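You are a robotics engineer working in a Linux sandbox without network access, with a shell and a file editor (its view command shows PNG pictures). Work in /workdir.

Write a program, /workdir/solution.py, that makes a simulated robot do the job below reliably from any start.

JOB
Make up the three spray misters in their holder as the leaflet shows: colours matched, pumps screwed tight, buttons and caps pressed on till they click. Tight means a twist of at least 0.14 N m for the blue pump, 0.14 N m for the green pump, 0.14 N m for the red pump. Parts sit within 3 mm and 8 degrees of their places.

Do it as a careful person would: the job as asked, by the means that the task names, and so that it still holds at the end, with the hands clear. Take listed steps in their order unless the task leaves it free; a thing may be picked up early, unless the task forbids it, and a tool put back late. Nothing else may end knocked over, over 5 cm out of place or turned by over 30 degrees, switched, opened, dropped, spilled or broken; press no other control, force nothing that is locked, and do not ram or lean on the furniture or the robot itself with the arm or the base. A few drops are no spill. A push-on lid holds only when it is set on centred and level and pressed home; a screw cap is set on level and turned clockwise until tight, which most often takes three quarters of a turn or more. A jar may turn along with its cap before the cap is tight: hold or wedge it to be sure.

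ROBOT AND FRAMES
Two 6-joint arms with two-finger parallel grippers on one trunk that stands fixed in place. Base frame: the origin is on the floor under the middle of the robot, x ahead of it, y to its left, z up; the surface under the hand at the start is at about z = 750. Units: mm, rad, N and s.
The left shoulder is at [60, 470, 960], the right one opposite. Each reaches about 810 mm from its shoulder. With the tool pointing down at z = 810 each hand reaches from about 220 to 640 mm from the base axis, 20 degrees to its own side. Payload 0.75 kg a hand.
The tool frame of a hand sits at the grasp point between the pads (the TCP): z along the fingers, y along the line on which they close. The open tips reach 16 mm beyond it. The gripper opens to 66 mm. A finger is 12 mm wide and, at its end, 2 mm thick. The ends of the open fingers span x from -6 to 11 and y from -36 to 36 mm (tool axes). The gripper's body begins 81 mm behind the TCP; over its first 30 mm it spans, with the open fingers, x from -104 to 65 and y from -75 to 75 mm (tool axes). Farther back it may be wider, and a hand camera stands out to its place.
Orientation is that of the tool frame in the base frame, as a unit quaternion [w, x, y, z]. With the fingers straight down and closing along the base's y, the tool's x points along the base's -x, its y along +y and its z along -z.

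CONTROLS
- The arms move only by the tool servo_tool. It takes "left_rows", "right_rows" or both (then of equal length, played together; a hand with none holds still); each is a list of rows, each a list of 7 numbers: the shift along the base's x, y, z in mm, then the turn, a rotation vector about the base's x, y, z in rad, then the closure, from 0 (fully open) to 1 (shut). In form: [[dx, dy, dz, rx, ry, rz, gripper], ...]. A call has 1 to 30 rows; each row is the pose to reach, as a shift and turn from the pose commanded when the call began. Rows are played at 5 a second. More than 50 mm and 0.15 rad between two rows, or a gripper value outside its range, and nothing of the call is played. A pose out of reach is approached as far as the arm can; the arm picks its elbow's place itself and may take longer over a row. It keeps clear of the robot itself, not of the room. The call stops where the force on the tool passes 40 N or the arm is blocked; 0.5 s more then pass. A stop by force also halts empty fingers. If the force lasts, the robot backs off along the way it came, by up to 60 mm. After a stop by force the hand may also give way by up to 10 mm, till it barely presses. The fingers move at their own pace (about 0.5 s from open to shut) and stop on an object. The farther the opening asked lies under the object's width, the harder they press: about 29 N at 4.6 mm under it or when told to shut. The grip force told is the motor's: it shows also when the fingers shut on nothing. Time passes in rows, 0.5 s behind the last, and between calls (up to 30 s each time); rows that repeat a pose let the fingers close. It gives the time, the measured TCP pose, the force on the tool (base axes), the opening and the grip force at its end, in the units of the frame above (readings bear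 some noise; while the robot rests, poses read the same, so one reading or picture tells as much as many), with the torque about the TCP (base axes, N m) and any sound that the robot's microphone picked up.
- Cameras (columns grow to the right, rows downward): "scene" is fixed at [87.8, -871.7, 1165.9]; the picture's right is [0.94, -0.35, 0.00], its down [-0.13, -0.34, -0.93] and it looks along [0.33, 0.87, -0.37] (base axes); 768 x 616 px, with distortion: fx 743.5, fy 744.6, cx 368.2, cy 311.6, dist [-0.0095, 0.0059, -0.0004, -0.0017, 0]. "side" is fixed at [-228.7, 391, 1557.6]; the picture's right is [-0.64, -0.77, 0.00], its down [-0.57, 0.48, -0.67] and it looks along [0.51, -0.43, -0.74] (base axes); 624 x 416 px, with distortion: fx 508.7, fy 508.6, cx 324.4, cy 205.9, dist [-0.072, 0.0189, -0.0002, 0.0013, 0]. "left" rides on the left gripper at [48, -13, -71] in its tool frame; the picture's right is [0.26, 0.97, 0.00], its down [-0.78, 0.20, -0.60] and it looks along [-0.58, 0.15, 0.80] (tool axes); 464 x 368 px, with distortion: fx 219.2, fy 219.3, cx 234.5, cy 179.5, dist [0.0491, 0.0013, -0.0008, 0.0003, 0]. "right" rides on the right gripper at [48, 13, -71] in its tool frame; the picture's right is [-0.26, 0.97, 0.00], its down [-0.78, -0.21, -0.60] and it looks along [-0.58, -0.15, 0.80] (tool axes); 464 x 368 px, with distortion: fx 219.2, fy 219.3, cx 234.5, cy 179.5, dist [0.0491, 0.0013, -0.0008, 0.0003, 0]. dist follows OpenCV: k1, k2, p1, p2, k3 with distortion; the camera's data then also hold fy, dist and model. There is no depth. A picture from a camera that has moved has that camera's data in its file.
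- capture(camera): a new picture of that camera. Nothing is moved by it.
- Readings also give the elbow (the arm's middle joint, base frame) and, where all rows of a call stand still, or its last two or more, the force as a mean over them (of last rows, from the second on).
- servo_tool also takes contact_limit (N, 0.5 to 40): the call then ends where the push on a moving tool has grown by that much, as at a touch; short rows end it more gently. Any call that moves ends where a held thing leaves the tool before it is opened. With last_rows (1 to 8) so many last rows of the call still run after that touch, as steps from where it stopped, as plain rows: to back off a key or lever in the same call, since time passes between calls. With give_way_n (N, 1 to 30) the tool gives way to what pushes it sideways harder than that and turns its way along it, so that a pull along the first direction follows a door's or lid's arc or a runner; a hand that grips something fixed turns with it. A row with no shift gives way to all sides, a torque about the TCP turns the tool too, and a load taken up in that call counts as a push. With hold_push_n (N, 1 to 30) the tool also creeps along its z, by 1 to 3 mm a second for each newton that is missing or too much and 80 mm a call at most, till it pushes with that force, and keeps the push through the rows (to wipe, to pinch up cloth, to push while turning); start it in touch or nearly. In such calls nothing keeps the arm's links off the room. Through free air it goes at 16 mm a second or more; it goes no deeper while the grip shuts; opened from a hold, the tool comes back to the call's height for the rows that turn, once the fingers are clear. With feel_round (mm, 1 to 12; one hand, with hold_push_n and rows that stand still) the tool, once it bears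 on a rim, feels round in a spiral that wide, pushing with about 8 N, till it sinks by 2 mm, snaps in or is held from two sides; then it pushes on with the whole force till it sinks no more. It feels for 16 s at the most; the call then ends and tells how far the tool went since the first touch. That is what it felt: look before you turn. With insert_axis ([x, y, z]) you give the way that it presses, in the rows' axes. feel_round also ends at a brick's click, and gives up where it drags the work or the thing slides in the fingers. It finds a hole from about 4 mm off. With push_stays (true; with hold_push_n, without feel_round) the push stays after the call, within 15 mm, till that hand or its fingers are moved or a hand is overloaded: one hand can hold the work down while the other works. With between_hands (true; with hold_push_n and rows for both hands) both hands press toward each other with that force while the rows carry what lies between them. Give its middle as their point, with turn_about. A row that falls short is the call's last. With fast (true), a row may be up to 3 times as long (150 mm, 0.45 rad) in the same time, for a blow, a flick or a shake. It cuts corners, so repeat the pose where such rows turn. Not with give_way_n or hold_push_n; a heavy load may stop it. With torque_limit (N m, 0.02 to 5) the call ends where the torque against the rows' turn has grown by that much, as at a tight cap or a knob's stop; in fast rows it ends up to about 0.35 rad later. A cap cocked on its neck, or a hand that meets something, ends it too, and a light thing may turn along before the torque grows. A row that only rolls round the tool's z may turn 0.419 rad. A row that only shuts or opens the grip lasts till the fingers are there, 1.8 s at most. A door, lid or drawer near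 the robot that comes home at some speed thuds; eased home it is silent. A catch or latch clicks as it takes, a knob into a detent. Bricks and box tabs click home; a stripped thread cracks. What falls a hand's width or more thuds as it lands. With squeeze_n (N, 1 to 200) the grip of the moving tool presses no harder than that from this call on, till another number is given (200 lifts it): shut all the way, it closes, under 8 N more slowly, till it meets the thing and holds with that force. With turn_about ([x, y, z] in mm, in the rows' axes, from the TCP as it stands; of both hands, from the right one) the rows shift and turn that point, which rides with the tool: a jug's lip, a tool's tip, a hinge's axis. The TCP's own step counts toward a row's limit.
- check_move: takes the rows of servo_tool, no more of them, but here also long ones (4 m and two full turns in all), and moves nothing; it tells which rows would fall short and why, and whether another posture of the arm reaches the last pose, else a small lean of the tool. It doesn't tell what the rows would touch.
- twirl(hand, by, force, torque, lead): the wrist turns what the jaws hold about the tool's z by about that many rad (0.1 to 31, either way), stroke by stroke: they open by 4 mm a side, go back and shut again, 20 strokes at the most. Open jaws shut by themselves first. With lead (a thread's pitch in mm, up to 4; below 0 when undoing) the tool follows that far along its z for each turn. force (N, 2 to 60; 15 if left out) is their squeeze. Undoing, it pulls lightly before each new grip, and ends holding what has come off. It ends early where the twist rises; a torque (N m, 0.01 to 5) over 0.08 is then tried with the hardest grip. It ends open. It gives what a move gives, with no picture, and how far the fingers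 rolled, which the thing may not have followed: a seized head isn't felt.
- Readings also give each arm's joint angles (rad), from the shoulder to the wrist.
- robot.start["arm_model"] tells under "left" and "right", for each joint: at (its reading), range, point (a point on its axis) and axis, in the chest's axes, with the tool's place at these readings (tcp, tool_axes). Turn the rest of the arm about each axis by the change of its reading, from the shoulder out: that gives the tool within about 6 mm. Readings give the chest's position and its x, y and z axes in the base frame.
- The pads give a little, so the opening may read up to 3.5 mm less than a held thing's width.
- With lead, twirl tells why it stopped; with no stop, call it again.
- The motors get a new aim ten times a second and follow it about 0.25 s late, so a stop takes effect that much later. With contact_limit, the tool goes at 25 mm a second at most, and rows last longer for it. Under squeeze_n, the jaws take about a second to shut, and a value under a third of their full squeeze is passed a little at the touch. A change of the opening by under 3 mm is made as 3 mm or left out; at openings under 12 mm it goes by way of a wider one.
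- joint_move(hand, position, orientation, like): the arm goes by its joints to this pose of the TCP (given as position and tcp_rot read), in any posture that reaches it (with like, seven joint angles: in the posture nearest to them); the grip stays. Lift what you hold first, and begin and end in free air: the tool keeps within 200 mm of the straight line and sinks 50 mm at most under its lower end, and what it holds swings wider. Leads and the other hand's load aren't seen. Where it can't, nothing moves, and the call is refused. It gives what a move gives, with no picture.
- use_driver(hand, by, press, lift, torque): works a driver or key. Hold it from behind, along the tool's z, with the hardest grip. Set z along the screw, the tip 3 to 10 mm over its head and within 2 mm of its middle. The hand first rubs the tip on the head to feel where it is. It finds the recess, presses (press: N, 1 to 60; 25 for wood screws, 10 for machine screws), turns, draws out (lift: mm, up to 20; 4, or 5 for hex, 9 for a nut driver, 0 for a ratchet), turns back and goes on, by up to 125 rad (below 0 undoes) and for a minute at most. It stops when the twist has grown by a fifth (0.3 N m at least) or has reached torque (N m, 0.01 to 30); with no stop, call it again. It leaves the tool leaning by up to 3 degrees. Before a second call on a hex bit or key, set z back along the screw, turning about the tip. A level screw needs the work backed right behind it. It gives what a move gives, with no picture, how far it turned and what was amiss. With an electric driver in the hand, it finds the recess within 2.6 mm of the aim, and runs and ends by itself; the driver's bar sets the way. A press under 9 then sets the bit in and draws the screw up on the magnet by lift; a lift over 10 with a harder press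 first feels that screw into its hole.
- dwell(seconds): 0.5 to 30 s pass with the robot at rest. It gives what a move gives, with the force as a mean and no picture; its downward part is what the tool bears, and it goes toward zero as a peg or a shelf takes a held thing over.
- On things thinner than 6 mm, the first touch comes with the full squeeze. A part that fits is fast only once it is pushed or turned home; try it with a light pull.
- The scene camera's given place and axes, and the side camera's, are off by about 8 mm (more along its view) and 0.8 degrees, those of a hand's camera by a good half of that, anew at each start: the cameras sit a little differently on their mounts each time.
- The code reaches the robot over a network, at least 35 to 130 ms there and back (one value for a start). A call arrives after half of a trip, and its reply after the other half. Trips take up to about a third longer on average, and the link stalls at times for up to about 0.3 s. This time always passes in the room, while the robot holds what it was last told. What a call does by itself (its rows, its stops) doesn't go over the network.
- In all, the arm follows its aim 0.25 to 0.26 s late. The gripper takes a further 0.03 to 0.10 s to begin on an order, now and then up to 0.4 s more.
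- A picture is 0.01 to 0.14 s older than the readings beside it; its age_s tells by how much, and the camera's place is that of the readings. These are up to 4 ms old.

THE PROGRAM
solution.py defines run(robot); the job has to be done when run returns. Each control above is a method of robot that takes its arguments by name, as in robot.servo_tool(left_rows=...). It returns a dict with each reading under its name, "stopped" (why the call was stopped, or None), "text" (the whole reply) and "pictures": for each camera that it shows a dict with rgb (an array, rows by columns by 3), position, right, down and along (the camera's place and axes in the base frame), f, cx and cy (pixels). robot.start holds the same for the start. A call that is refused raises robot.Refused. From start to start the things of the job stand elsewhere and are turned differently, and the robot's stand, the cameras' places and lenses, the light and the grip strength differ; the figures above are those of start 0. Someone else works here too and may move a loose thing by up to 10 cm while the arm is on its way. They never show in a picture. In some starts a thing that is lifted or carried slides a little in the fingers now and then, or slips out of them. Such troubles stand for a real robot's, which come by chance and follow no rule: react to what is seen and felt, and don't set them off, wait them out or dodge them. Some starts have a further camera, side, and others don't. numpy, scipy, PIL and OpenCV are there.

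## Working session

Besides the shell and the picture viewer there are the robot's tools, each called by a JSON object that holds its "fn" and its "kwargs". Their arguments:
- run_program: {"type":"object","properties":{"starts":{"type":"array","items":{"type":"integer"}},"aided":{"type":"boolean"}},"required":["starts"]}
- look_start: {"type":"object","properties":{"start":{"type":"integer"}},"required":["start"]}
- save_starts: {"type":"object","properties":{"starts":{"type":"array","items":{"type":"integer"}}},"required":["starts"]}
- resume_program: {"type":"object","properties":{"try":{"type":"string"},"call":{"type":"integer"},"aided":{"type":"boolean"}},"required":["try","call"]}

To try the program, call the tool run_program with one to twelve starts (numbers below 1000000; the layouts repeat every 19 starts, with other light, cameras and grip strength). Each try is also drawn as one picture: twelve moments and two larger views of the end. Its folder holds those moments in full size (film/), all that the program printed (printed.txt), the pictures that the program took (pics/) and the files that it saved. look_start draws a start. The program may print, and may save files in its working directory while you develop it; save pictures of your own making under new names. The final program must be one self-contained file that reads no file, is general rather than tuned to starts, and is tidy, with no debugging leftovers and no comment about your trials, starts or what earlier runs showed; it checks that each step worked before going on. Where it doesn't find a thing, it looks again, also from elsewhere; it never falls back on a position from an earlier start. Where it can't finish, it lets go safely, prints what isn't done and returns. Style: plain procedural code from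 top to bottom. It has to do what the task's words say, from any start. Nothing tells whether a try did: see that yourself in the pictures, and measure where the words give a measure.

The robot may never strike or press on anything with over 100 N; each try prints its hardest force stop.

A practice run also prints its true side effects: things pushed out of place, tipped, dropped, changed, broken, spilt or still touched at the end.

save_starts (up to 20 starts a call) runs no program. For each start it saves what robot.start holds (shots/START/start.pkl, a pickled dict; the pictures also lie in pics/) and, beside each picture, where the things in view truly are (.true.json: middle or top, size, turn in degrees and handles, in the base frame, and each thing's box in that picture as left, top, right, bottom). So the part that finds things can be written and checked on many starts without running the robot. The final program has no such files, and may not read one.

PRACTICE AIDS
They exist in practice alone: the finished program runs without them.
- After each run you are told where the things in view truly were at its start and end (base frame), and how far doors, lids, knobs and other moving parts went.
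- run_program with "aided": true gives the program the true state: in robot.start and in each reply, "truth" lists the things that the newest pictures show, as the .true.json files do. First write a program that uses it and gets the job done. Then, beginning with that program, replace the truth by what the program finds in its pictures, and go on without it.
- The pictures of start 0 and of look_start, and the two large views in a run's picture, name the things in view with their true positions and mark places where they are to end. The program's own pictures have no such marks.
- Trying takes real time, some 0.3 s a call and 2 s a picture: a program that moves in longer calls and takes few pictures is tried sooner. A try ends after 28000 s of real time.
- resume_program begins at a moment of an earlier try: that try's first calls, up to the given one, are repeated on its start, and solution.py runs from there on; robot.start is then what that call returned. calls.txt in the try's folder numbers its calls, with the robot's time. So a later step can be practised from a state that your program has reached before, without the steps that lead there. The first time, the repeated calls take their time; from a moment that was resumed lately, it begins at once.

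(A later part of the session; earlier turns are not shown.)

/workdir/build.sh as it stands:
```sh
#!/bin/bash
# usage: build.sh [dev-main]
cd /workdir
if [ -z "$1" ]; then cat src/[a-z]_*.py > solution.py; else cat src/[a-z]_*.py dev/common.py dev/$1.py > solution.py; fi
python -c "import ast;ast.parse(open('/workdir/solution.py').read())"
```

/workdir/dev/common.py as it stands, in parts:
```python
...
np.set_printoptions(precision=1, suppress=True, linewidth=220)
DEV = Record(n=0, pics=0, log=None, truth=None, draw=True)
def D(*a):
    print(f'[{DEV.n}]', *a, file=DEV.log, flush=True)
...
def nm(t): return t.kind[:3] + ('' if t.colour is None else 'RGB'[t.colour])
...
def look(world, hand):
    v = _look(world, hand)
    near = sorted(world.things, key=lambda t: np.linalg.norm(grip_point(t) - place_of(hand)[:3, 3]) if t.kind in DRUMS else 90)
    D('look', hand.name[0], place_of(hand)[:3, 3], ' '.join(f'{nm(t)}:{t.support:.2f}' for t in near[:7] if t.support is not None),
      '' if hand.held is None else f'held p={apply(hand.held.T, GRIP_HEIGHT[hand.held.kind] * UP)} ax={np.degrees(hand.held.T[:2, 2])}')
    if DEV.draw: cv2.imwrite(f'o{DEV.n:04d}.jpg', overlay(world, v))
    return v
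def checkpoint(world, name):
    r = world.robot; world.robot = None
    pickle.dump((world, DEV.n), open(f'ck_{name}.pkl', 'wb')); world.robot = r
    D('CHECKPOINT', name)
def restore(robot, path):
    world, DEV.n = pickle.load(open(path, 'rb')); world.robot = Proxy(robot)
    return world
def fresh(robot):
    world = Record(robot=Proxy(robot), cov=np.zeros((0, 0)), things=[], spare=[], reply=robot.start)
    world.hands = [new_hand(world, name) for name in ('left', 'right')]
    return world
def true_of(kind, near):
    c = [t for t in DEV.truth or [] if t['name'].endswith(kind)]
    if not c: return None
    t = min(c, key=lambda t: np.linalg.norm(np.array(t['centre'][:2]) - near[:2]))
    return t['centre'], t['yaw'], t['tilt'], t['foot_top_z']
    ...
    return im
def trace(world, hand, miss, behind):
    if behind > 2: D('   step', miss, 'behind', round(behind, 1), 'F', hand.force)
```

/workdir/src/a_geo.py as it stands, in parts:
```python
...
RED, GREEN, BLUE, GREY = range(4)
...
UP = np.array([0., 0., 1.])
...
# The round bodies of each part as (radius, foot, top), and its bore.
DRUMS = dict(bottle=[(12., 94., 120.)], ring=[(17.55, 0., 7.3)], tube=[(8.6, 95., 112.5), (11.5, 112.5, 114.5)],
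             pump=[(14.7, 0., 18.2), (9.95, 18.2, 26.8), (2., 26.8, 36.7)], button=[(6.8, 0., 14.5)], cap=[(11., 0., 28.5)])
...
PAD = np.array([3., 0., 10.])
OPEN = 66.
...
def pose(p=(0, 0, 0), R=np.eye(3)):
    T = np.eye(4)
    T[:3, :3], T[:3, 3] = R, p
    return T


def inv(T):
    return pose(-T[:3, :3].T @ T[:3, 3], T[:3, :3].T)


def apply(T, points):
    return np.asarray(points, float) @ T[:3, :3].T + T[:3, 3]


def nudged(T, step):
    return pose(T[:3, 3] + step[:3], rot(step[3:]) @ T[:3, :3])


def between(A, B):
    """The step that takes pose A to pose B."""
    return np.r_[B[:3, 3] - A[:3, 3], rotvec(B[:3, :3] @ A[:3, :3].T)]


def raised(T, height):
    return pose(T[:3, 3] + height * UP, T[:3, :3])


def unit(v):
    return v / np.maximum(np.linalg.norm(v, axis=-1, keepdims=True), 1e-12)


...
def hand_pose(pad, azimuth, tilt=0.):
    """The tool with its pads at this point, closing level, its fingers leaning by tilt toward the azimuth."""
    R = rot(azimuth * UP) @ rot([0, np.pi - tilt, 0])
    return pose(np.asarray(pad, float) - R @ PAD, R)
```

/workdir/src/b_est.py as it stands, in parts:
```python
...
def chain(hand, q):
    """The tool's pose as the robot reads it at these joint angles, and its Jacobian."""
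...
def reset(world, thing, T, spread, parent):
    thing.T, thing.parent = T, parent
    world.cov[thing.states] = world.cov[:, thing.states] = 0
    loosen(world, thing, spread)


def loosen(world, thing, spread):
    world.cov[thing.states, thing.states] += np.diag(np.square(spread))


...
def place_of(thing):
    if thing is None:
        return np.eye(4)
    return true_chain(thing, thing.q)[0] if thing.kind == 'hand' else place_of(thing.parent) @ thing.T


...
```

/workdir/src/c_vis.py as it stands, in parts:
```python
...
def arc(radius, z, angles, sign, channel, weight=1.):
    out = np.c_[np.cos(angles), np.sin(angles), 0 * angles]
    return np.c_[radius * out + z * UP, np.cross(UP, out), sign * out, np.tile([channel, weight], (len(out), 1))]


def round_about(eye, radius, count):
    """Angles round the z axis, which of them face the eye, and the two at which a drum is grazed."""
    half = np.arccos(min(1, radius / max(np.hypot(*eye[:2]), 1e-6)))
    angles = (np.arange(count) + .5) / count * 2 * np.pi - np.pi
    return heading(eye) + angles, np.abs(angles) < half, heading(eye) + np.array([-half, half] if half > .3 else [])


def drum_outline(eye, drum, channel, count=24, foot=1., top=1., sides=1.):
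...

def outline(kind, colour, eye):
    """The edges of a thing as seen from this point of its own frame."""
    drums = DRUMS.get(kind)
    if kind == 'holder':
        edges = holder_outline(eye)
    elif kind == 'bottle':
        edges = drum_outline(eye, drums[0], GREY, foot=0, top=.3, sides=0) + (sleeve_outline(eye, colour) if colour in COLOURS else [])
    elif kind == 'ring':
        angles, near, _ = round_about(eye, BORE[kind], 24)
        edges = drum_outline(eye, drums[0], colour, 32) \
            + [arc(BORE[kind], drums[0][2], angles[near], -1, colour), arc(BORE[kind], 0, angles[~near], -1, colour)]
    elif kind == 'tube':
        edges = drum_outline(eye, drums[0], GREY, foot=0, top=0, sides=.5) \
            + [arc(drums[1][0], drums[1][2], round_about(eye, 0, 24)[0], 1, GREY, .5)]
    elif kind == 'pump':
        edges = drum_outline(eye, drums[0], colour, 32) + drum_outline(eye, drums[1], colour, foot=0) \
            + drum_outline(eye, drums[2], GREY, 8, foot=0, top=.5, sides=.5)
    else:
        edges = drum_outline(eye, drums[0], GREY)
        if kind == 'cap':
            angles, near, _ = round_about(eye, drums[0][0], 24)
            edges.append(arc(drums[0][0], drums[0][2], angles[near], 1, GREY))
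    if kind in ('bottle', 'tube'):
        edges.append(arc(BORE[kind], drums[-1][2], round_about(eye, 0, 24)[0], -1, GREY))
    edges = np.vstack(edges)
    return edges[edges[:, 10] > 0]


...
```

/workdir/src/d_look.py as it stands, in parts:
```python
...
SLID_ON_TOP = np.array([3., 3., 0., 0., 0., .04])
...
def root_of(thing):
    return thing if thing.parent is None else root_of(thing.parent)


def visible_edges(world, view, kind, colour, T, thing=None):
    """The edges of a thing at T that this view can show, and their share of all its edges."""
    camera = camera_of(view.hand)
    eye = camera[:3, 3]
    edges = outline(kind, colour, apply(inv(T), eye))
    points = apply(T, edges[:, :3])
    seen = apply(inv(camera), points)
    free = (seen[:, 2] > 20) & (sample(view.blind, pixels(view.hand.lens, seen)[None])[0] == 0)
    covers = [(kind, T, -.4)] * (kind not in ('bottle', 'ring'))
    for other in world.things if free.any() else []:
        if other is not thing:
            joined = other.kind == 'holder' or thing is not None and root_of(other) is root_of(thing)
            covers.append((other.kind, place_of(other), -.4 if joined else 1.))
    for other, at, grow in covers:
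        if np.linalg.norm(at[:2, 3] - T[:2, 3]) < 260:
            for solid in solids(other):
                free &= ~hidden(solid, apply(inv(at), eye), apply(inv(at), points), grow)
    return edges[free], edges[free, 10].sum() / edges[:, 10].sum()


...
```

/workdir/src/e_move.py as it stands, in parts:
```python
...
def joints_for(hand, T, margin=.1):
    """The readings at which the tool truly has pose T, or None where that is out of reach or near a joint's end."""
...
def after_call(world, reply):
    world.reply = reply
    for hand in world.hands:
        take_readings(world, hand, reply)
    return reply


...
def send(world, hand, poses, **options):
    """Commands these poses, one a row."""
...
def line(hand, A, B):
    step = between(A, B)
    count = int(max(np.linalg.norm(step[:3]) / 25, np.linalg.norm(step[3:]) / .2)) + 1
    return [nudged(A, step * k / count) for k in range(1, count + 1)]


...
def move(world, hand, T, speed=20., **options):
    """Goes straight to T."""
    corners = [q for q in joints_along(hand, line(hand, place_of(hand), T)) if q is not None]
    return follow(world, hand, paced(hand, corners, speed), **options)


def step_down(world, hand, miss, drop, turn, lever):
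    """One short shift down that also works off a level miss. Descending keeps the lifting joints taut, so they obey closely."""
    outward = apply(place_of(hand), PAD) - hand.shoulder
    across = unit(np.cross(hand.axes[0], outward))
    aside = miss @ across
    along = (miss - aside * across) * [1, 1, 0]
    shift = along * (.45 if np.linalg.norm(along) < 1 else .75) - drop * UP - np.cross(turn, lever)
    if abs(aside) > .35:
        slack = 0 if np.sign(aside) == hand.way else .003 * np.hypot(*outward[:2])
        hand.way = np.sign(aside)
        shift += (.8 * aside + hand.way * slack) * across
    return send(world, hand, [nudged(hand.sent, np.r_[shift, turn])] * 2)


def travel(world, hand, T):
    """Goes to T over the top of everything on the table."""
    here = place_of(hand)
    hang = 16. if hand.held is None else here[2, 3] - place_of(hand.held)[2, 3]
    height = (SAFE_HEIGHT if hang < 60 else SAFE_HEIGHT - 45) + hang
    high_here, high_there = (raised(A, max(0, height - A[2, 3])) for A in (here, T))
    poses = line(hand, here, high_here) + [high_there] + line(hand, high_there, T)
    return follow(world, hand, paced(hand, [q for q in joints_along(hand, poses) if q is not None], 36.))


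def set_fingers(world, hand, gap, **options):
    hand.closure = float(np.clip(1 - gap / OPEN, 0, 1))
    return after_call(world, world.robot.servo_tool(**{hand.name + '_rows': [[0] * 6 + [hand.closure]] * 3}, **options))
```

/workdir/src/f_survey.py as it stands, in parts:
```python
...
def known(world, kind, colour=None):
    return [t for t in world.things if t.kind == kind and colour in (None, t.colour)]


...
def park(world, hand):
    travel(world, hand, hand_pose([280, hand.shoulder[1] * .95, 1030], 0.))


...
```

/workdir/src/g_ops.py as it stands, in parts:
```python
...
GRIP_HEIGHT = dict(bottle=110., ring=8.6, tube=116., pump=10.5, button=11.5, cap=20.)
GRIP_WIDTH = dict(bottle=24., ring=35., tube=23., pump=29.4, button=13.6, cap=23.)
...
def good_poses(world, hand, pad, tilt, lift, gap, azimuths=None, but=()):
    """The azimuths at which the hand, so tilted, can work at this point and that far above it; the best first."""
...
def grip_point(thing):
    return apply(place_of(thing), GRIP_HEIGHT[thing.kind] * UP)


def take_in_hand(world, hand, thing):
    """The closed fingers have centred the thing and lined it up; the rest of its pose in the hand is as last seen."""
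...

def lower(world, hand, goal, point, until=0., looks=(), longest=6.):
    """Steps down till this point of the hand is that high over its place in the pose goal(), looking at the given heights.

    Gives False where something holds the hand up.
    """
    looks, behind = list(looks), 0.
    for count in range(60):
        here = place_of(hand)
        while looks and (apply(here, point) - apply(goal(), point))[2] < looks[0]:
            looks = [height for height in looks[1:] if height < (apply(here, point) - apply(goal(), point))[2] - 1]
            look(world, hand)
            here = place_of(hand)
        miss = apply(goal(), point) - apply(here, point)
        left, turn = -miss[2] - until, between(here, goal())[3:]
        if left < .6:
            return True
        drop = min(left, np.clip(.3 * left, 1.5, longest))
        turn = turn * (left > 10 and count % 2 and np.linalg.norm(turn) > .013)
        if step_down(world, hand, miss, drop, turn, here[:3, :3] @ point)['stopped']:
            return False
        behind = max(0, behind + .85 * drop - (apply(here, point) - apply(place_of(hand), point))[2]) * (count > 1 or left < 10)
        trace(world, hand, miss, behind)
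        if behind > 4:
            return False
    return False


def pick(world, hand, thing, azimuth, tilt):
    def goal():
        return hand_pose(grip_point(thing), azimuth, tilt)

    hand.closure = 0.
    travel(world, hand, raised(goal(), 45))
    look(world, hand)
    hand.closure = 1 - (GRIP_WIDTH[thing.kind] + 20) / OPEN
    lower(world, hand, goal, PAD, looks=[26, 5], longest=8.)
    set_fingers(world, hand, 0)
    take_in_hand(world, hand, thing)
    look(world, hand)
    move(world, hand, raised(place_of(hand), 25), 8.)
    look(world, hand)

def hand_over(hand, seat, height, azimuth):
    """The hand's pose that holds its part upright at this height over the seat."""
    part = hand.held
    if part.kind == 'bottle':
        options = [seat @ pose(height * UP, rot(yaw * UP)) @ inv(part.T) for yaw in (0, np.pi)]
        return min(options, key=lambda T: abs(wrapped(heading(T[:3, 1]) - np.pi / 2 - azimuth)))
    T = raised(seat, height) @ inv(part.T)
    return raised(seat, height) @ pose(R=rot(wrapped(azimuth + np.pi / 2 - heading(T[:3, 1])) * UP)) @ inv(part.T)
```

View /workdir/v/a.png

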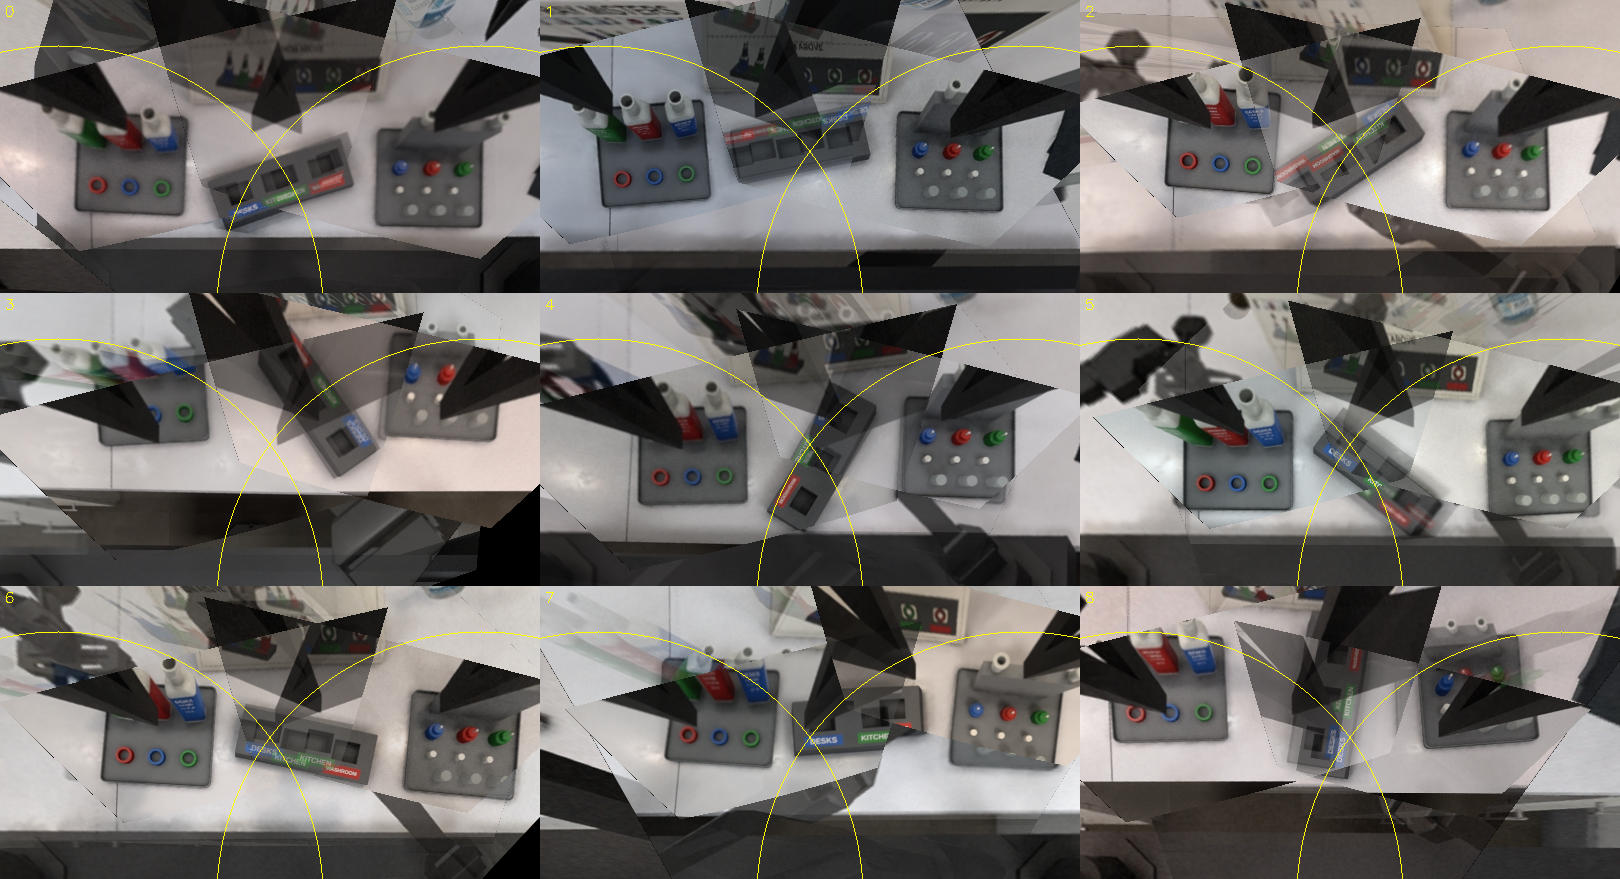

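View /workdir/v/b.png

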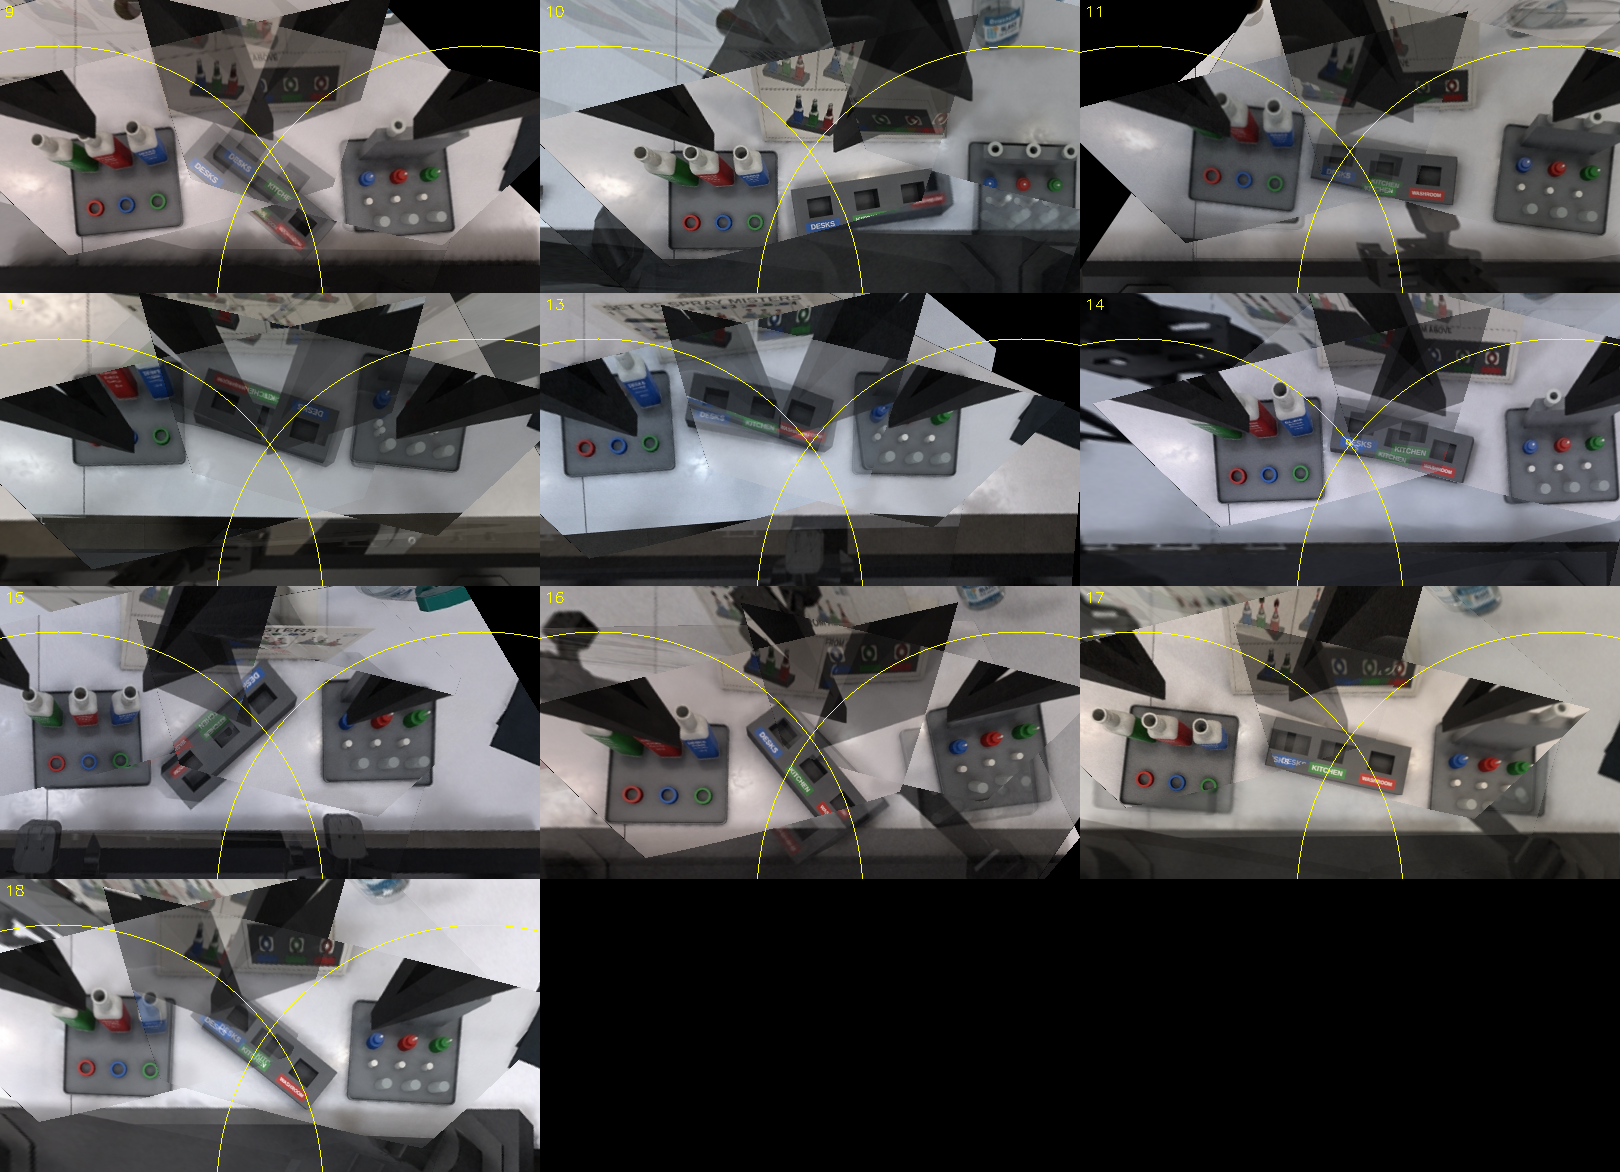

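```bash
cd /workdir && cat > dev/off.py <<'E'
import pickle,sys,glob
src=''.join(open(f).read() for f in sorted(glob.glob('/workdir/src/[a-z]_*.py')))+open('/workdir/dev/common.py').read()
exec(src)
class Fake:
    Refused=Exception
    def __init__(s,i): s.start=pickle.load(open(f'/workdir/shots/{i}/start.pkl','rb'))
E
cat > /tmp/r.py <<'E'
exec(open('/workdir/dev/off.py').read())
w=fresh(Fake(9));L,R=w.hands
np.set_printoptions(precision=2)
print(R.range.T, R.at)
for z in 765,880,905,935,975,1010:
    o=[]
    for t in 0,10,20,30,40:
        az=.9;d=400
        while joints_for(R,hand_pose([60+d*np.cos(az),-470+d*np.sin(az),z],az,np.radians(t)),.12) is not None: d+=2
        o.append(d)
    print(z,o)
for da in range(-180,181,30):
    q=joints_for(R,hand_pose([60+600*np.cos(.9),-470+600*np.sin(.9),900],.9+np.radians(da),np.radians(-30 if abs(da)>90 else 30)),.1)
    print(da,q)
E
OMP_NUM_THREADS=1 python /tmp/r.py; grep -n -A22 "plan tube" runs/011_start9/log.txt | cut -c1-170 | head -48
```

```text
[[-3.05 -1.82  0.03 -3.05 -1.83 -3.05]
 [ 3.05  1.22  3.11  3.05  2.2   3.05]] [0.92 0.36 1.11 0.   1.69 0.92]
765 [594, 630, 664, 694, 718]
880 [588, 626, 662, 698, 732]
905 [582, 620, 656, 694, 728]
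935 [574, 610, 648, 686, 722]
975 [558, 596, 636, 674, 712]
1010 [544, 582, 620, 660, 700]
-180 None
-150 [0.79 0.62 1.25 0.4  0.87 2.32]
-120 [0.73 0.8  0.92 0.51 1.26 1.81]
-90 None
-60 [ 1.06  0.81  0.89 -0.51  1.27  1.32]
-30 [ 1.    0.63  1.22 -0.38  0.89  0.81]
0 [ 0.9   0.58  1.32  0.    0.72 -0.  ]
30 [ 0.8   0.63  1.22  0.38  0.89 -0.81]
60 [ 0.74  0.81  0.89  0.51  1.27 -1.32]
90 None
120 [ 1.07  0.8   0.92 -0.51  1.26 -1.81]
150 [ 1.01  0.62  1.25 -0.4   0.87 -2.32]
180 None
127:[334] plan tube 2 [30.  33.3 57.1]
128-[336] look r [ 421.4 -229.3  928.7] tub:0.85 tub:0.63 
129-[339] look r [ 422.7 -232.7  912.7] tub:0.85 tub:0.64 
130-[345] look r [ 422.3 -232.6  892.5] tub:0.80 tub:0.67 
131-[350] look r [ 422.2 -233.6  887.7] tub:0.68 tub:0.66 held p=[ 1.7  0.1 11.3] ax=[-29.1   0.1]
132-[352] look r [ 417.5 -235.   909. ] tub:0.62 tub:0.71 held p=[ 1.5  0.3 11.5] ax=[-28.9   0.1]
133-[354] look r [ 414.4 -236.4  988.5] tub:0.52 held p=[ 1.5  0.3 11.5] ax=[-28.9   0.1]
134-[356] look r [ 404.7   66.7 1025.7] tub:0.61 held p=[ 1.3  0.2 11.9] ax=[-28.8   0. ]
135-[358] look r [ 406.3   67.4 1021.3] tub:0.59 held p=[ 1.1  0.2 12.3] ax=[-28.7  -0. ]
136-[360] look r [ 406.8   66.1 1007.7] tub:0.55 held p=[ 1.1  0.2 12.3] ax=[-28.7  -0. ]
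137-[361] look r [ 406.8   66.1 1007.7] tub:0.56 held p=[ 1.   0.1 12.5] ax=[-28.5  -0.1]
138-[371]    step [  1.3  -0.7 -38.7] behind 2.8 F [2.6 4.7 1.6]
139-[372]    step [  0.2  -1.3 -34.7] behind 2.2 F [3.1 4.2 0.4]
140-[373]    step [  0.    0.3 -27.3] behind 7.6 F [-3.2 -7.1  0.1]
141-[374] look r [404.6  63.4 924.7] tub:0.65 rinB:0.57 held p=[ 0.8  0.1 12.8] ax=[-28.4  -0.1]
142-[374] PUT tub False [ 1.2  1.2 25.9] [-1.1 -0.6] true ([413.0, 67.0, 854.0], -53.0, 3, [796.0, 912.0]) ([411.0, 67.0, 822.0], -131.0, 0, [762.0, 882.0])
143-[376] look r [405.1  63.9 925.4] tub:0.85 rinB:0.65 
144-[378] look r [405.7  63.1 951.2] tub:0.81 rinB:0.91 
145-[378] SEATED tub [-0.3 -0.2  6.8] ([412.0, 67.0, 827.0], -46.0, 0, [770.0, 885.0])
146:[378] plan tube 1 [  0.   26.1 208.5]
147-[380] look r [ 433.2 -290.1  940.6] tub:0.86 tub:0.80 pumB:0.33 
148-[385] look r [ 429.5 -290.4  907.7] tub:0.83 tub:0.75 pumB:0.46 
149-[390] look r [ 428.9 -289.4  892.5] tub:0.81 tub:0.67 pumB:0.55 
150-[396] look r [ 429.5 -288.8  886.9] tub:0.54 tub:0.69 pumB:0.55 held p=[3.2 0.  8.8] ax=[0.1 0. ]
151-[398] look r [ 428.7 -289.2  911.5] tub:0.53 tub:0.76 pumB:0.57 held p=[3.2 0.  8.8] ax=[0.1 0. ]
152-[400] look r [ 429.6 -290.   997.5] tub:0.56 tub:0.90 pumB:0.46 held p=[4.3 0.2 9.3] ax=[0.6 0.1]
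153-[403] look r [ 360.2  -25.3 1025.4] tub:0.70 hol:0.75 botG:0.61 rinG:0.90 tub:0.94 held p=[4.  0.1 9.8] ax=[0.7 0. ]
154-[405] Traceback (most recent call last):
155-  File "solution.py", line 989, in run
156-    try: main(robot)
157-         ~~~~^^^^^^^
158-  File "solution.py", line 1060, in main
159-    put(world, h, part, b, local, az, -3. if kind == 'ring' else 0.)
160-    ~~~^^^^^^^^^^^^^^^^^^^^^^^^^^^^^^^^^^^^^^^^^^^^^^^^^^^^^^^^^^^^^
161-  File "solution.py", line 1014, in put
162-    ok = lower(world, h, goal, part.T[:3, 3], e + 1, [e + 14, e + 5])
163-  File "solution.py", line 910, in lower
164-    if step_down(world, hand, miss, drop, turn, here[:3, :3] @ point)['stopped']:
165-       ~~~~~~~~~^^^^^^^^^^^^^^^^^^^^^^^^^^^^^^^^^^^^^^^^^^^^^^^^^^^^^
166-  File "solution.py", line 766, in step_down
167-    return send(world, hand, [nudged(hand.sent, np.r_[shift, turn])] * 2)
168-  File "solution.py", line 697, in send
```

```bash
cd /workdir && python - <<'E'
import re
def sub(f,a,b,c=1):
    s=open(f).read(); assert a in s,(f,a); open(f,'w').write(s.replace(a,b,c))
sub('src/a_geo.py',"tube=[(8.6, 95., 112.5), (11.5, 112.5, 114.5)]","tube=[(2.2, 0., 96.), (7.4, 96., 112.5), (11.5, 112.5, 114.5)]")
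sub('src/c_vis.py',"""        edges = drum_outline(eye, drums[0], GREY, foot=0, top=0, sides=.5) \\
            + [arc(drums[1][0], drums[1][2], round_about(eye, 0, 24)[0], 1, GREY, .5)]""",
"""        edges = drum_outline(eye, drums[1], GREY, foot=0, top=0, sides=.5) + drum_outline(eye, drums[0], GREY, foot=0, top=0, sides=.3 * held) \\
            + [arc(drums[2][0], drums[2][2], round_about(eye, 0, 24)[0], 1, GREY, .5)]""")
sub('src/c_vis.py',"def outline(kind, colour, eye):","def outline(kind, colour, eye, held=False):")
sub('src/d_look.py',"outline(kind, colour, apply(inv(T), eye))\n    points","outline(kind, colour, apply(inv(T), eye), thing is not None and root_of(thing).kind == 'hand')\n    points")
s=open('src/e_move.py').read()
a=s.index('def step_down'); b=s.index('def travel')
s=s[:a]+'''def limited(v, most):
    return v * min(1, most / max(np.linalg.norm(v), 1e-9))


def step(world, hand, miss, rise, turn, lever):
    """One short shift up or down that also works off a level miss. While the lifting joints keep their way, they obey closely."""
    outward = apply(place_of(hand), PAD) - hand.shoulder
    across = unit(np.cross(hand.axes[0], outward))
    miss, turn = limited(miss * [1, 1, 0], 15), limited(turn, .08)
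    aside = miss @ across
    along = miss - aside * across
    shift = along * (.45 if np.linalg.norm(along) < 1 else .75) + rise * UP - np.cross(turn, lever)
    if abs(aside) > .35:
        slack = 0 if np.sign(aside) == hand.way else .003 * np.hypot(*outward[:2])
        hand.way = np.sign(aside)
        shift += (.8 * aside + hand.way * slack) * across
    return send(world, hand, [nudged(hand.sent, np.r_[shift, turn])] * 2)


def resync(hand):
    """After a call that moves the command by itself, it is taken to lie where the arm's sag puts it."""
    hand.sent = chain(hand, hand.q + hand.sag)[0]


'''+s[b:]
open('src/e_move.py','w').write(s)
s=open('src/g_ops.py').read()
a=s.index('def lower'); b=s.index('def hand_over')
s=s[:a]+'''def lower(world, hand, goal, point, until=0., looks=(), longest=6.):
    """Steps down till this point of the hand is that high over its place in the pose goal(), looking at the given heights.

    Gives False where something holds the hand up.
    """
    looks, behind, free = list(looks), 0., hand.force[2]
    for count in range(60):
        here = place_of(hand)
        while looks and (apply(here, point) - apply(goal(), point))[2] < looks[0]:
            looks = [height for height in looks[1:] if height < (apply(here, point) - apply(goal(), point))[2] - 1]
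            look(world, hand)
            here = place_of(hand)
        miss = apply(goal(), point) - apply(here, point)
        left, turn = -miss[2] - until, between(here, goal())[3:]
        if left < .6:
            return True
        drop = min(left, np.clip(.3 * left, 1.5, longest))
        turn = turn * (left > 10 and count % 2 and np.linalg.norm(turn) > .013)
        if step(world, hand, miss, -drop, turn, here[:3, :3] @ point)['stopped']:
            return False
        went = (apply(here, point) - apply(place_of(hand), point))[2]
        behind = max(0, behind + .85 * drop - went)
        trace(world, hand, miss, drop, went, behind)
        if behind > 8:
            return False
    return False


def lift(world, hand, height):
    """Goes straight up, in steps that keep the held part's foot on its line."""
    start, point = place_of(hand), PAD if hand.held is None else (hand.held.T[:3, 3] + PAD) / 2
    move(world, hand, raised(start, 4), 3.)
    for count in range(30):
        here = place_of(hand)
        miss, turn = apply(raised(start, height), point) - apply(here, point), between(here, start)[3:]
        if miss[2] < 3:
            break
        step(world, hand, miss, min(miss[2], 5 + 3 * count, 14), turn * (count % 2 and np.linalg.norm(turn) > .013), here[:3, :3] @ point)
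        D('   up', miss, np.degrees(turn), hand.force)


def pick(world, hand, thing, azimuth, tilt):
    def goal():
        return hand_pose(grip_point(thing), azimuth, tilt) @ pose([2.5 * (thing.kind == 'pump'), 0, 0])

    hand.closure = 0.
    travel(world, hand, raised(goal(), 45))
    look(world, hand)
    hand.closure = 1 - (GRIP_WIDTH[thing.kind] + 20) / OPEN
    lower(world, hand, goal, PAD, looks=[26, 5], longest=8.)
    set_fingers(world, hand, 0)
    take_in_hand(world, hand, thing)
    if thing.kind == 'tube':
        lift(world, hand, 105)
    else:
        look(world, hand)
        move(world, hand, raised(place_of(hand), 25), 8.)
    look(world, hand)


'''+s[b:]
open('src/g_ops.py','w').write(s)
s=open('dev/common.py').read()
s=s[:s.index('def trace')]+'''def trace(world, hand, miss, drop, went, behind):
    if DEV.steps or behind > 2: D('   step', miss, f'drop {drop:.1f} went {went:.1f} behind {behind:.1f} F', hand.force)
def extra(o): return ' '.join(l for l in o['text'].split('\\n') if ': [' not in l and 'finger_gap' not in l and 'gripper_force' not in l)
'''
s=s.replace("draw=True)","draw=True, steps=False)")
open('dev/common.py','w').write(s)
E
cat > dev/m2.py <<'E'
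SEAT = dict(ring=94., tube=7.5, pump=104., button=132., cap=122.)
ENTRY = dict(bottle=22., ring=26., tube=113., pump=19., button=9., cap=24.)
def tr(world, t): return true_of(t.kind, place_of(t)[:3, 3])
def rel(world, part, b, tag):
    m = inv(place_of(b)) @ place_of(part)
    D(tag, nm(part), m[:3, 3], np.degrees(m[:2, 2]), 'true', tr(world, part), tr(world, b))
def put(world, h, part, parent, local, az, until):
    seat = lambda: place_of(parent) @ local
    goal = lambda: hand_over(h, seat(), 0, az)
    e = ENTRY[part.kind]
    hover = 14 if part.kind == 'tube' else 28
    travel(world, h, raised(goal(), e + hover)); look(world, h)
    ok = lower(world, h, goal, part.T[:3, 3], e + 1, [e + 14, e + 5])
    DEV.steps = part.kind != 'tube'
    ok = lower(world, h, goal, part.T[:3, 3], until, [e + 2, 40], 3. if part.kind != 'tube' else 8.)
    DEV.steps = False
    look(world, h); rel(world, part, parent, f'PUT {ok}')
def release(world, h, part, parent, local):
    set_fingers(world, h, GRIP_WIDTH[part.kind] + 16); h.held = None
    reset(world, part, local, [.5, .5, 3, .02, .02, .03], parent)
    look(world, h)
    move(world, h, raised(place_of(h), 30)); look(world, h); rel(world, part, parent, 'SEATED')
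def plan(world, h, part, b, local):
    kind = part.kind; w = GRIP_WIDTH[kind] + 20
    for tilt in np.radians([0, 10, 20, 30, 40] if kind != 'tube' else [0, 10, -20, -30, -40]):
        az = next(good_poses(world, h, apply(place_of(b) @ local, GRIP_HEIGHT[kind] * UP), tilt, ENTRY[kind] + 15, w, None, [b] + [t for t in world.things if t.parent is b]), None)
        a = next(good_poses(world, h, grip_point(part), tilt, 105 if kind == 'tube' else 45, w, None, [part]), None)
        if a is not None and az is not None: break
    D('plan', kind, b.colour, np.degrees([tilt, a, az]))
    return tilt, a, az
def main(robot):
    world = restore(robot, '/workdir/runs/011_start9/ck_ring.pkl'); L, R = world.hands
    park(world, L)
    for c in BLUE, GREEN, RED:
        b = known(world, 'bottle', c)[0]; local = pose(SEAT['tube'] * UP)
        part = [t for t in known(world, 'tube') if t.parent is None][0]
        tilt, a, az = plan(world, R, part, b, local)
        pick(world, R, part, a, tilt)
        for t in world.things:
            if t.parent is None and t.kind != 'holder': loosen(world, t, SLID_ON_TOP)
        put(world, R, part, b, local, az, 4.)
        release(world, R, part, b, local)
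    checkpoint(world, 'tube')
    for c in RED, GREEN:
        b = known(world, 'bottle', c)[0]; local = pose(SEAT['pump'] * UP)
        part = known(world, 'pump', c)[0]
        tilt, a, az = plan(world, R, part, b, local)
        pick(world, R, part, a, tilt)
        put(world, R, part, b, local, az, 0.)
        checkpoint(world, f'pump{c}')
        for k in range(2):
            o = after_call(world, world.robot.twirl(hand='right', by=14., force=15 + 10 * c, torque=.2, lead=3.)); resync(R)
            D('TWIRL', extra(o), R.q, place_of(R)[:3, 3], o['right_ft_torque'])
            if k == 0:
                R.held = None; reset(world, part, local, [.5, .5, 3, .02, .02, .03], b)
            look(world, R); rel(world, part, b, 'TW')
        release(world, R, part, b, local)
E
./build.sh m2
```

```text
(no output)
```

{"fn": "resume_program", "kwargs": {"try": "011_start9", "call": 333, "aided": true}}

```text
start 9: the program ran to its end; ended at 736 s after 239 calls; force stops 0; side effects: none; picture: runs/012_start9/film.png
truly, at the start (base frame, mm): bottle holder middle [343.0, -5.0, 767.0], turned -131.0 degrees; blue bottle middle [420.0, 267.0, 814.0], turned -80.0 degrees; blue neck ring middle [317.0, 339.0, 758.0], turned -88.0 degrees; dip tube middle [426.0, -232.0, 818.0], turned -87.0 degrees; green bottle middle [414.0, 419.0, 814.0], turned -94.0 degrees; green neck ring middle [320.0, 269.0, 758.0], turned -88.0 degrees; dip tube middle [429.0, -291.0, 818.0], turned -87.0 degrees; red bottle middle [417.0, 343.0, 814.0], turned -85.0 degrees; red neck ring middle [314.0, 409.0, 758.0], turned -88.0 degrees; dip tube middle [432.0, -351.0, 818.0], turned -87.0 degrees; blue pump middle [370.0, -224.0, 772.0], turned -87.0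 degrees; spray button middle [322.0, -227.0, 761.0], turned -87.0 degrees; dust cap middle [280.0, -251.0, 769.0], turned -87.0 degrees; green pump middle [378.0, -364.0, 772.0], turned -87.0 degrees; spray button middle [325.0, -287.0, 761.0], turned -87.0 degrees; dust cap middle [283.0, -311.0, 769.0], turned -87.0 degrees
truly, at the end (base frame, mm): bottle holder middle [343.0, -5.0, 767.0], turned -131.0 degrees; blue bottle middle [412.0, 67.0, 822.0], turned -131.0 degrees; blue neck ring middle [412.0, 67.0, 860.0], turned -110.0 degrees; dip tube middle [412.0, 67.0, 827.0], turned 173.0 degrees; green bottle middle [347.0, -8.0, 822.0], turned -133.0 degrees; green neck ring middle [347.0, -8.0, 860.0], turned -105.0 degrees; dip tube middle [347.0, -7.0, 827.0], turned -143.0 degrees; red bottle middle [281.0, -83.0, 822.0], turned -131.0 degrees; red neck ring middle [281.0, -83.0, 860.0], turned -143.0 degrees; dip tube middle [432.0, -352.0, 818.0], turned -87.0 degrees; blue pump middle [370.0, -224.0, 772.0], turned -87.0 degrees; spray button middle [322.0, -227.0, 761.0], turned -87.0 degrees; dust cap middle [279.0, -251.0, 769.0], turned -87.0 degrees; green pump middle [347.0, -8.0, 886.0], turned -43.0 degrees; spray button middle [325.0, -287.0, 761.0], turned -87.0 degrees; dust cap middle [282.0, -311.0, 769.0], turned -87.0 degrees
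calls 572 real 392
```

```bash
cd /workdir && grep -v " look " runs/012_start9/log.txt | cut -c1-260 | awk '!/   up / || NR<16'
```

```text
[334] plan tube 2 [-30.    3.3 -92.9]
[350]    up [  0.1   0.3 104.7] [0.2 0.1 0.6] [ 3.   1.8 -3.9]
[351]    up [  1.7   1.1 102.8] [ 0.3 -0.2  0.5] [-0.4 -0.1 -3.1]
[352]    up [ 1.3  0.7 94.7] [ 0.6 -0.4  0.7] [ 1.6  1.8 -4.1]
[353]    up [ 0.1  0.2 84.6] [ 0.8 -0.5  0.7] [ 1.6  1.  -2.6]
[354]    up [-0.4 -0.4 70.3] [-0.   0.1  0. ] [ 3.   1.7 -3.5]
[355]    up [-2.  -0.9 57. ] [ 0.1  0.2 -0. ] [ 1.3 -0.3 -2.9]
[356]    up [-0.9 -0.6 42.4] [0.1 0.2 0. ] [ 1.5  0.9 -2.5]
[357]    up [-0.8 -0.8 27.9] [0.1 0.2 0.2] [ 2.   0.4 -2. ]
[358]    up [-0.7 -1.3 14.3] [0.2 0.2 0.4] [ 1.6  0.9 -3.1]
[370]    step [  1.2   0.6 -46.5] drop 8.0 went 3.1 behind 3.7 F [-2.  -1.1 -0.9]
[371]    step [  0.5   0.5 -43.4] drop 8.0 went 0.1 behind 10.4 F [-4.3 -4.5 -0.4]
[372] PUT False tub [-2.7 -0.2 50.6] [0.9 0.1] true ([414.0, 70.0, 875.0], 177.0, 3, [817.0, 933.0]) ([411.0, 67.0, 822.0], -131.0, 0, [762.0, 882.0])
[376] SEATED tub [-0.  0.  7.] [-0.2  0.1] true ([412.0, 67.0, 827.0], 173.0, 0, [770.0, 885.0]) ([412.0, 67.0, 822.0], -131.0, 0, [762.0, 882.0])
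[376] plan tube 1 [  0.   25.9 -31.5]
[420]    step [  1.5   1.3 -34.2] drop 8.0 went 0.4 behind 7.5 F [2.9 4.4 1.5]
[421]    step [ -3.   -1.9 -33.8] drop 8.0 went 4.7 behind 9.6 F [-5.  -7.7 -2.9]
[422] PUT False tub [-0.2  0.4 36.3] [ 0.4 -0.1] true ([347.0, -7.0, 857.0], -144.0, 1, [799.0, 914.0]) ([347.0, -8.0, 822.0], -131.0, 0, [762.0, 882.0])
[426] SEATED tub [-0.   0.1  7.6] [ 0.2 -0.1] true ([347.0, -8.0, 827.0], -144.0, 0, [770.0, 885.0]) ([347.0, -8.0, 822.0], -131.0, 0, [762.0, 882.0])
[426] plan tube 0 [ 0.  17.8 60.6]
[464]    step [ -0.7   2.3 -89.3] drop 8.0 went 4.8 behind 2.0 F [2.1 4.8 0.6]
[465]    step [  0.9  -0.3 -84.5] drop 8.0 went 6.7 behind 2.1 F [2.6 4.3 1.6]
[466]    step [  0.4  -0.  -77.8] drop 8.0 went 5.7 behind 3.1 F [1.5 3.3 2.4]
[467]    step [ -0.   -0.8 -72. ] drop 8.0 went 6.4 behind 3.5 F [1.  1.9 1.2]
[468]    step [ -0.2  -0.5 -65.6] drop 8.0 went 5.9 behind 4.4 F [0.7 0.  2.3]
[469]    step [ -1.3  -0.8 -59.7] drop 8.0 went 7.5 behind 3.7 F [-0.4 -0.8  1.7]
[470]    step [ -0.4  -0.  -52.2] drop 8.0 went 7.5 behind 3.0 F [0.9 0.5 2.5]
[482] PUT True tub [ 0.3  0.1 10.5] [0.2 0. ] true ([347.0, -8.0, 827.0], -144.0, 0, [770.0, 885.0]) ([281.0, -84.0, 822.0], -133.0, 0, [762.0, 882.0])
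[486] SEATED tub [-0.  -0.   7.5] [-0.  0.] true ([347.0, -8.0, 827.0], -144.0, 0, [770.0, 885.0]) ([281.0, -84.0, 822.0], -133.0, 0, [762.0, 882.0])
[486] CHECKPOINT tube
[486] plan pump 0 [ 0.  29.6 60.6]
[493]    step [  1.6  -0.1 -24.8] drop 7.4 went 0.9 behind 5.4 F [-9.4 -2.3 19.8]
[494]    step [ -0.3  -1.3 -23.9] drop 7.2 went 0.6 behind 10.9 F [-18.6  -6.9  33.8]
[512]    step [ -0.3   0.1 -20.3] drop 3.0 went 2.6 behind 0.0 F [-0.2  1.   2. ]
[513]    step [ -0.3   0.3 -17.7] drop 3.0 went 3.6 behind 0.0 F [0.5 0.  2.1]
[514]    step [  0.1  -0.2 -14.2] drop 3.0 went 2.7 behind 0.0 F [ 0.1 -0.3  2.9]
[515]    step [  0.3   0.2 -11.4] drop 3.0 went 2.7 behind 0.0 F [-1.   0.2  0.7]
[516]    step [ 0.  -0.2 -8.7] drop 2.6 went 1.4 behind 0.8 F [-0.1  0.3  6.6]
[517]    step [-0.1 -0.7 -7.3] drop 2.2 went 0.3 behind 2.4 F [ 0.9  2.1 12.5]
[518]    step [-0.6 -1.8 -7.1] drop 2.1 went 0.1 behind 4.1 F [ 0.8  2.1 13.3]
[519]    step [-0.4 -1.7 -7. ] drop 2.1 went 0.2 behind 5.7 F [ 0.5  2.7 13.7]
[520]    step [-0.2 -1.5 -6.8] drop 2.0 went -0.0 behind 7.4 F [ 0.4  3.1 15.9]
[521]    step [-0.4 -1.4 -6.8] drop 2.0 went 0.2 behind 9.0 F [ 1.   2.1 18.7]
[522] PUT False pumR [ -1.   -0.3 110.6] [1.6 0.7] true ([370.0, -224.0, 772.0], -87.0, 0, [754.0, 791.0]) ([282.0, -83.0, 822.0], -132.0, 0, [762.0, 882.0])
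[522] CHECKPOINT pump0
[523] TWIRL t: 574.5 fingers rolled: 5.934 strokes: 4 [1.  0.3 1.6 0.1 1.2 2.7] [282.  -83.7 920.9] [0.09, 0.0, -0.03]
[524] TW pumR [  0.1   0.  108. ] [-0.2  0.6] true ([370.0, -224.0, 772.0], -87.0, 0, [754.0, 791.0]) ([281.0, -83.0, 822.0], -132.0, 0, [762.0, 882.0])
[525] STOPPED twirl the grip shut on nothing | t: 591.5 fingers rolled: 0.0 strokes: 0 stopped: the grip shut on nothing
[525] TWIRL t: 591.5 fingers rolled: 0.0 strokes: 0 stopped: the grip shut on nothing [ 1.   0.3  1.6  0.1  1.2 -0.4] [279.4 -85.9 916.7] [-0.17, 0.03, 0.01]
[526] TW pumR [ -0.1  -0.1 107.8] [-0.2  0.5] true ([370.0, -224.0, 772.0], -87.0, 0, [754.0, 791.0]) ([282.0, -82.0, 822.0], -131.0, 1, [762.0, 883.0])
[530] SEATED pumR [ -0.1  -0.1 109.7] [ 0.5 -0.6] true ([370.0, -224.0, 772.0], -87.0, 0, [754.0, 791.0]) ([281.0, -83.0, 822.0], -131.0, 0, [762.0, 882.0])
[530] plan pump 1 [ 0.  18.7 58.5]
[556]    step [  0.6   0.6 -19.5] drop 3.0 went 1.4 behind 1.2 F [4.2 4.9 1. ]
[557]    step [  0.2  -0.  -18.1] drop 3.0 went 10.6 behind 0.0 F [ 6.5  9.7 -0.7]
[558]    step [ 0.9  1.1 -7.4] drop 2.2 went -0.1 behind 2.0 F [ 1.6  3.1 -1. ]
[559]    step [ 0.7  0.6 -7.5] drop 2.3 went 0.6 behind 3.3 F [ 4.9  7.4 -0.9]
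[560]    step [-0.  -0.3 -6.9] drop 2.1 went 0.7 behind 4.4 F [4.5 7.1 2.9]
[561]    step [-0.1 -0.5 -6.3] drop 1.9 went 0.1 behind 5.9 F [5.8 6.8 5.4]
[562]    step [-0.2 -0.8 -6.1] drop 1.8 went 0.1 behind 7.4 F [4.5 7.2 6.2]
[563]    step [-0.1 -0.6 -6.1] drop 1.8 went -0.0 behind 8.9 F [3.4 7.  4.8]
[564] PUT False pumG [ -0.5  -0.3 110.1] [0.1 0. ] true ([347.0, -7.0, 892.0], -47.0, 0, [873.0, 911.0]) ([347.0, -7.0, 822.0], -131.0, 0, [762.0, 882.0])
[564] CHECKPOINT pump1
[565] TWIRL t: 688.5 fingers rolled: 12.043 strokes: 5 [1.  0.7 1.  0.1 1.4 2.5] [343.2  -8.8 901.3] [0.1, 0.03, 0.02]
[566] TW pumG [ -0.  -0. 104.] [-0.  0.] true ([347.0, -8.0, 886.0], -13.0, 0, [868.0, 905.0]) ([347.0, -8.0, 822.0], -133.0, 0, [762.0, 882.0])
[567] STOPPED twirl the twist at the wrist rose to the torque asked for | t: 732.4 fingers rolled: 0.698 strokes: 3 stopped: the twist at the wrist rose to the torque asked for
[567] TWIRL t: 732.4 fingers rolled: 0.698 strokes: 3 stopped: the twist at the wrist rose to the torque asked for [1.  0.7 1.  0.1 1.4 0.4] [340.9  -7.6 901.1] [-0.06, 0.12, 0.04]
[568] TW pumG [ -0.   0. 104.] [-0.  0.] true ([347.0, -8.0, 886.0], -43.0, 0, [868.0, 905.0]) ([347.0, -8.0, 822.0], -133.0, 0, [762.0, 882.0])
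[572] SEATED pumG [ -0.   0. 104.] [-0.  0.] true ([347.0, -8.0, 886.0], -43.0, 0, [868.0, 905.0]) ([347.0, -8.0, 822.0], -133.0, 0, [762.0, 882.0])
```

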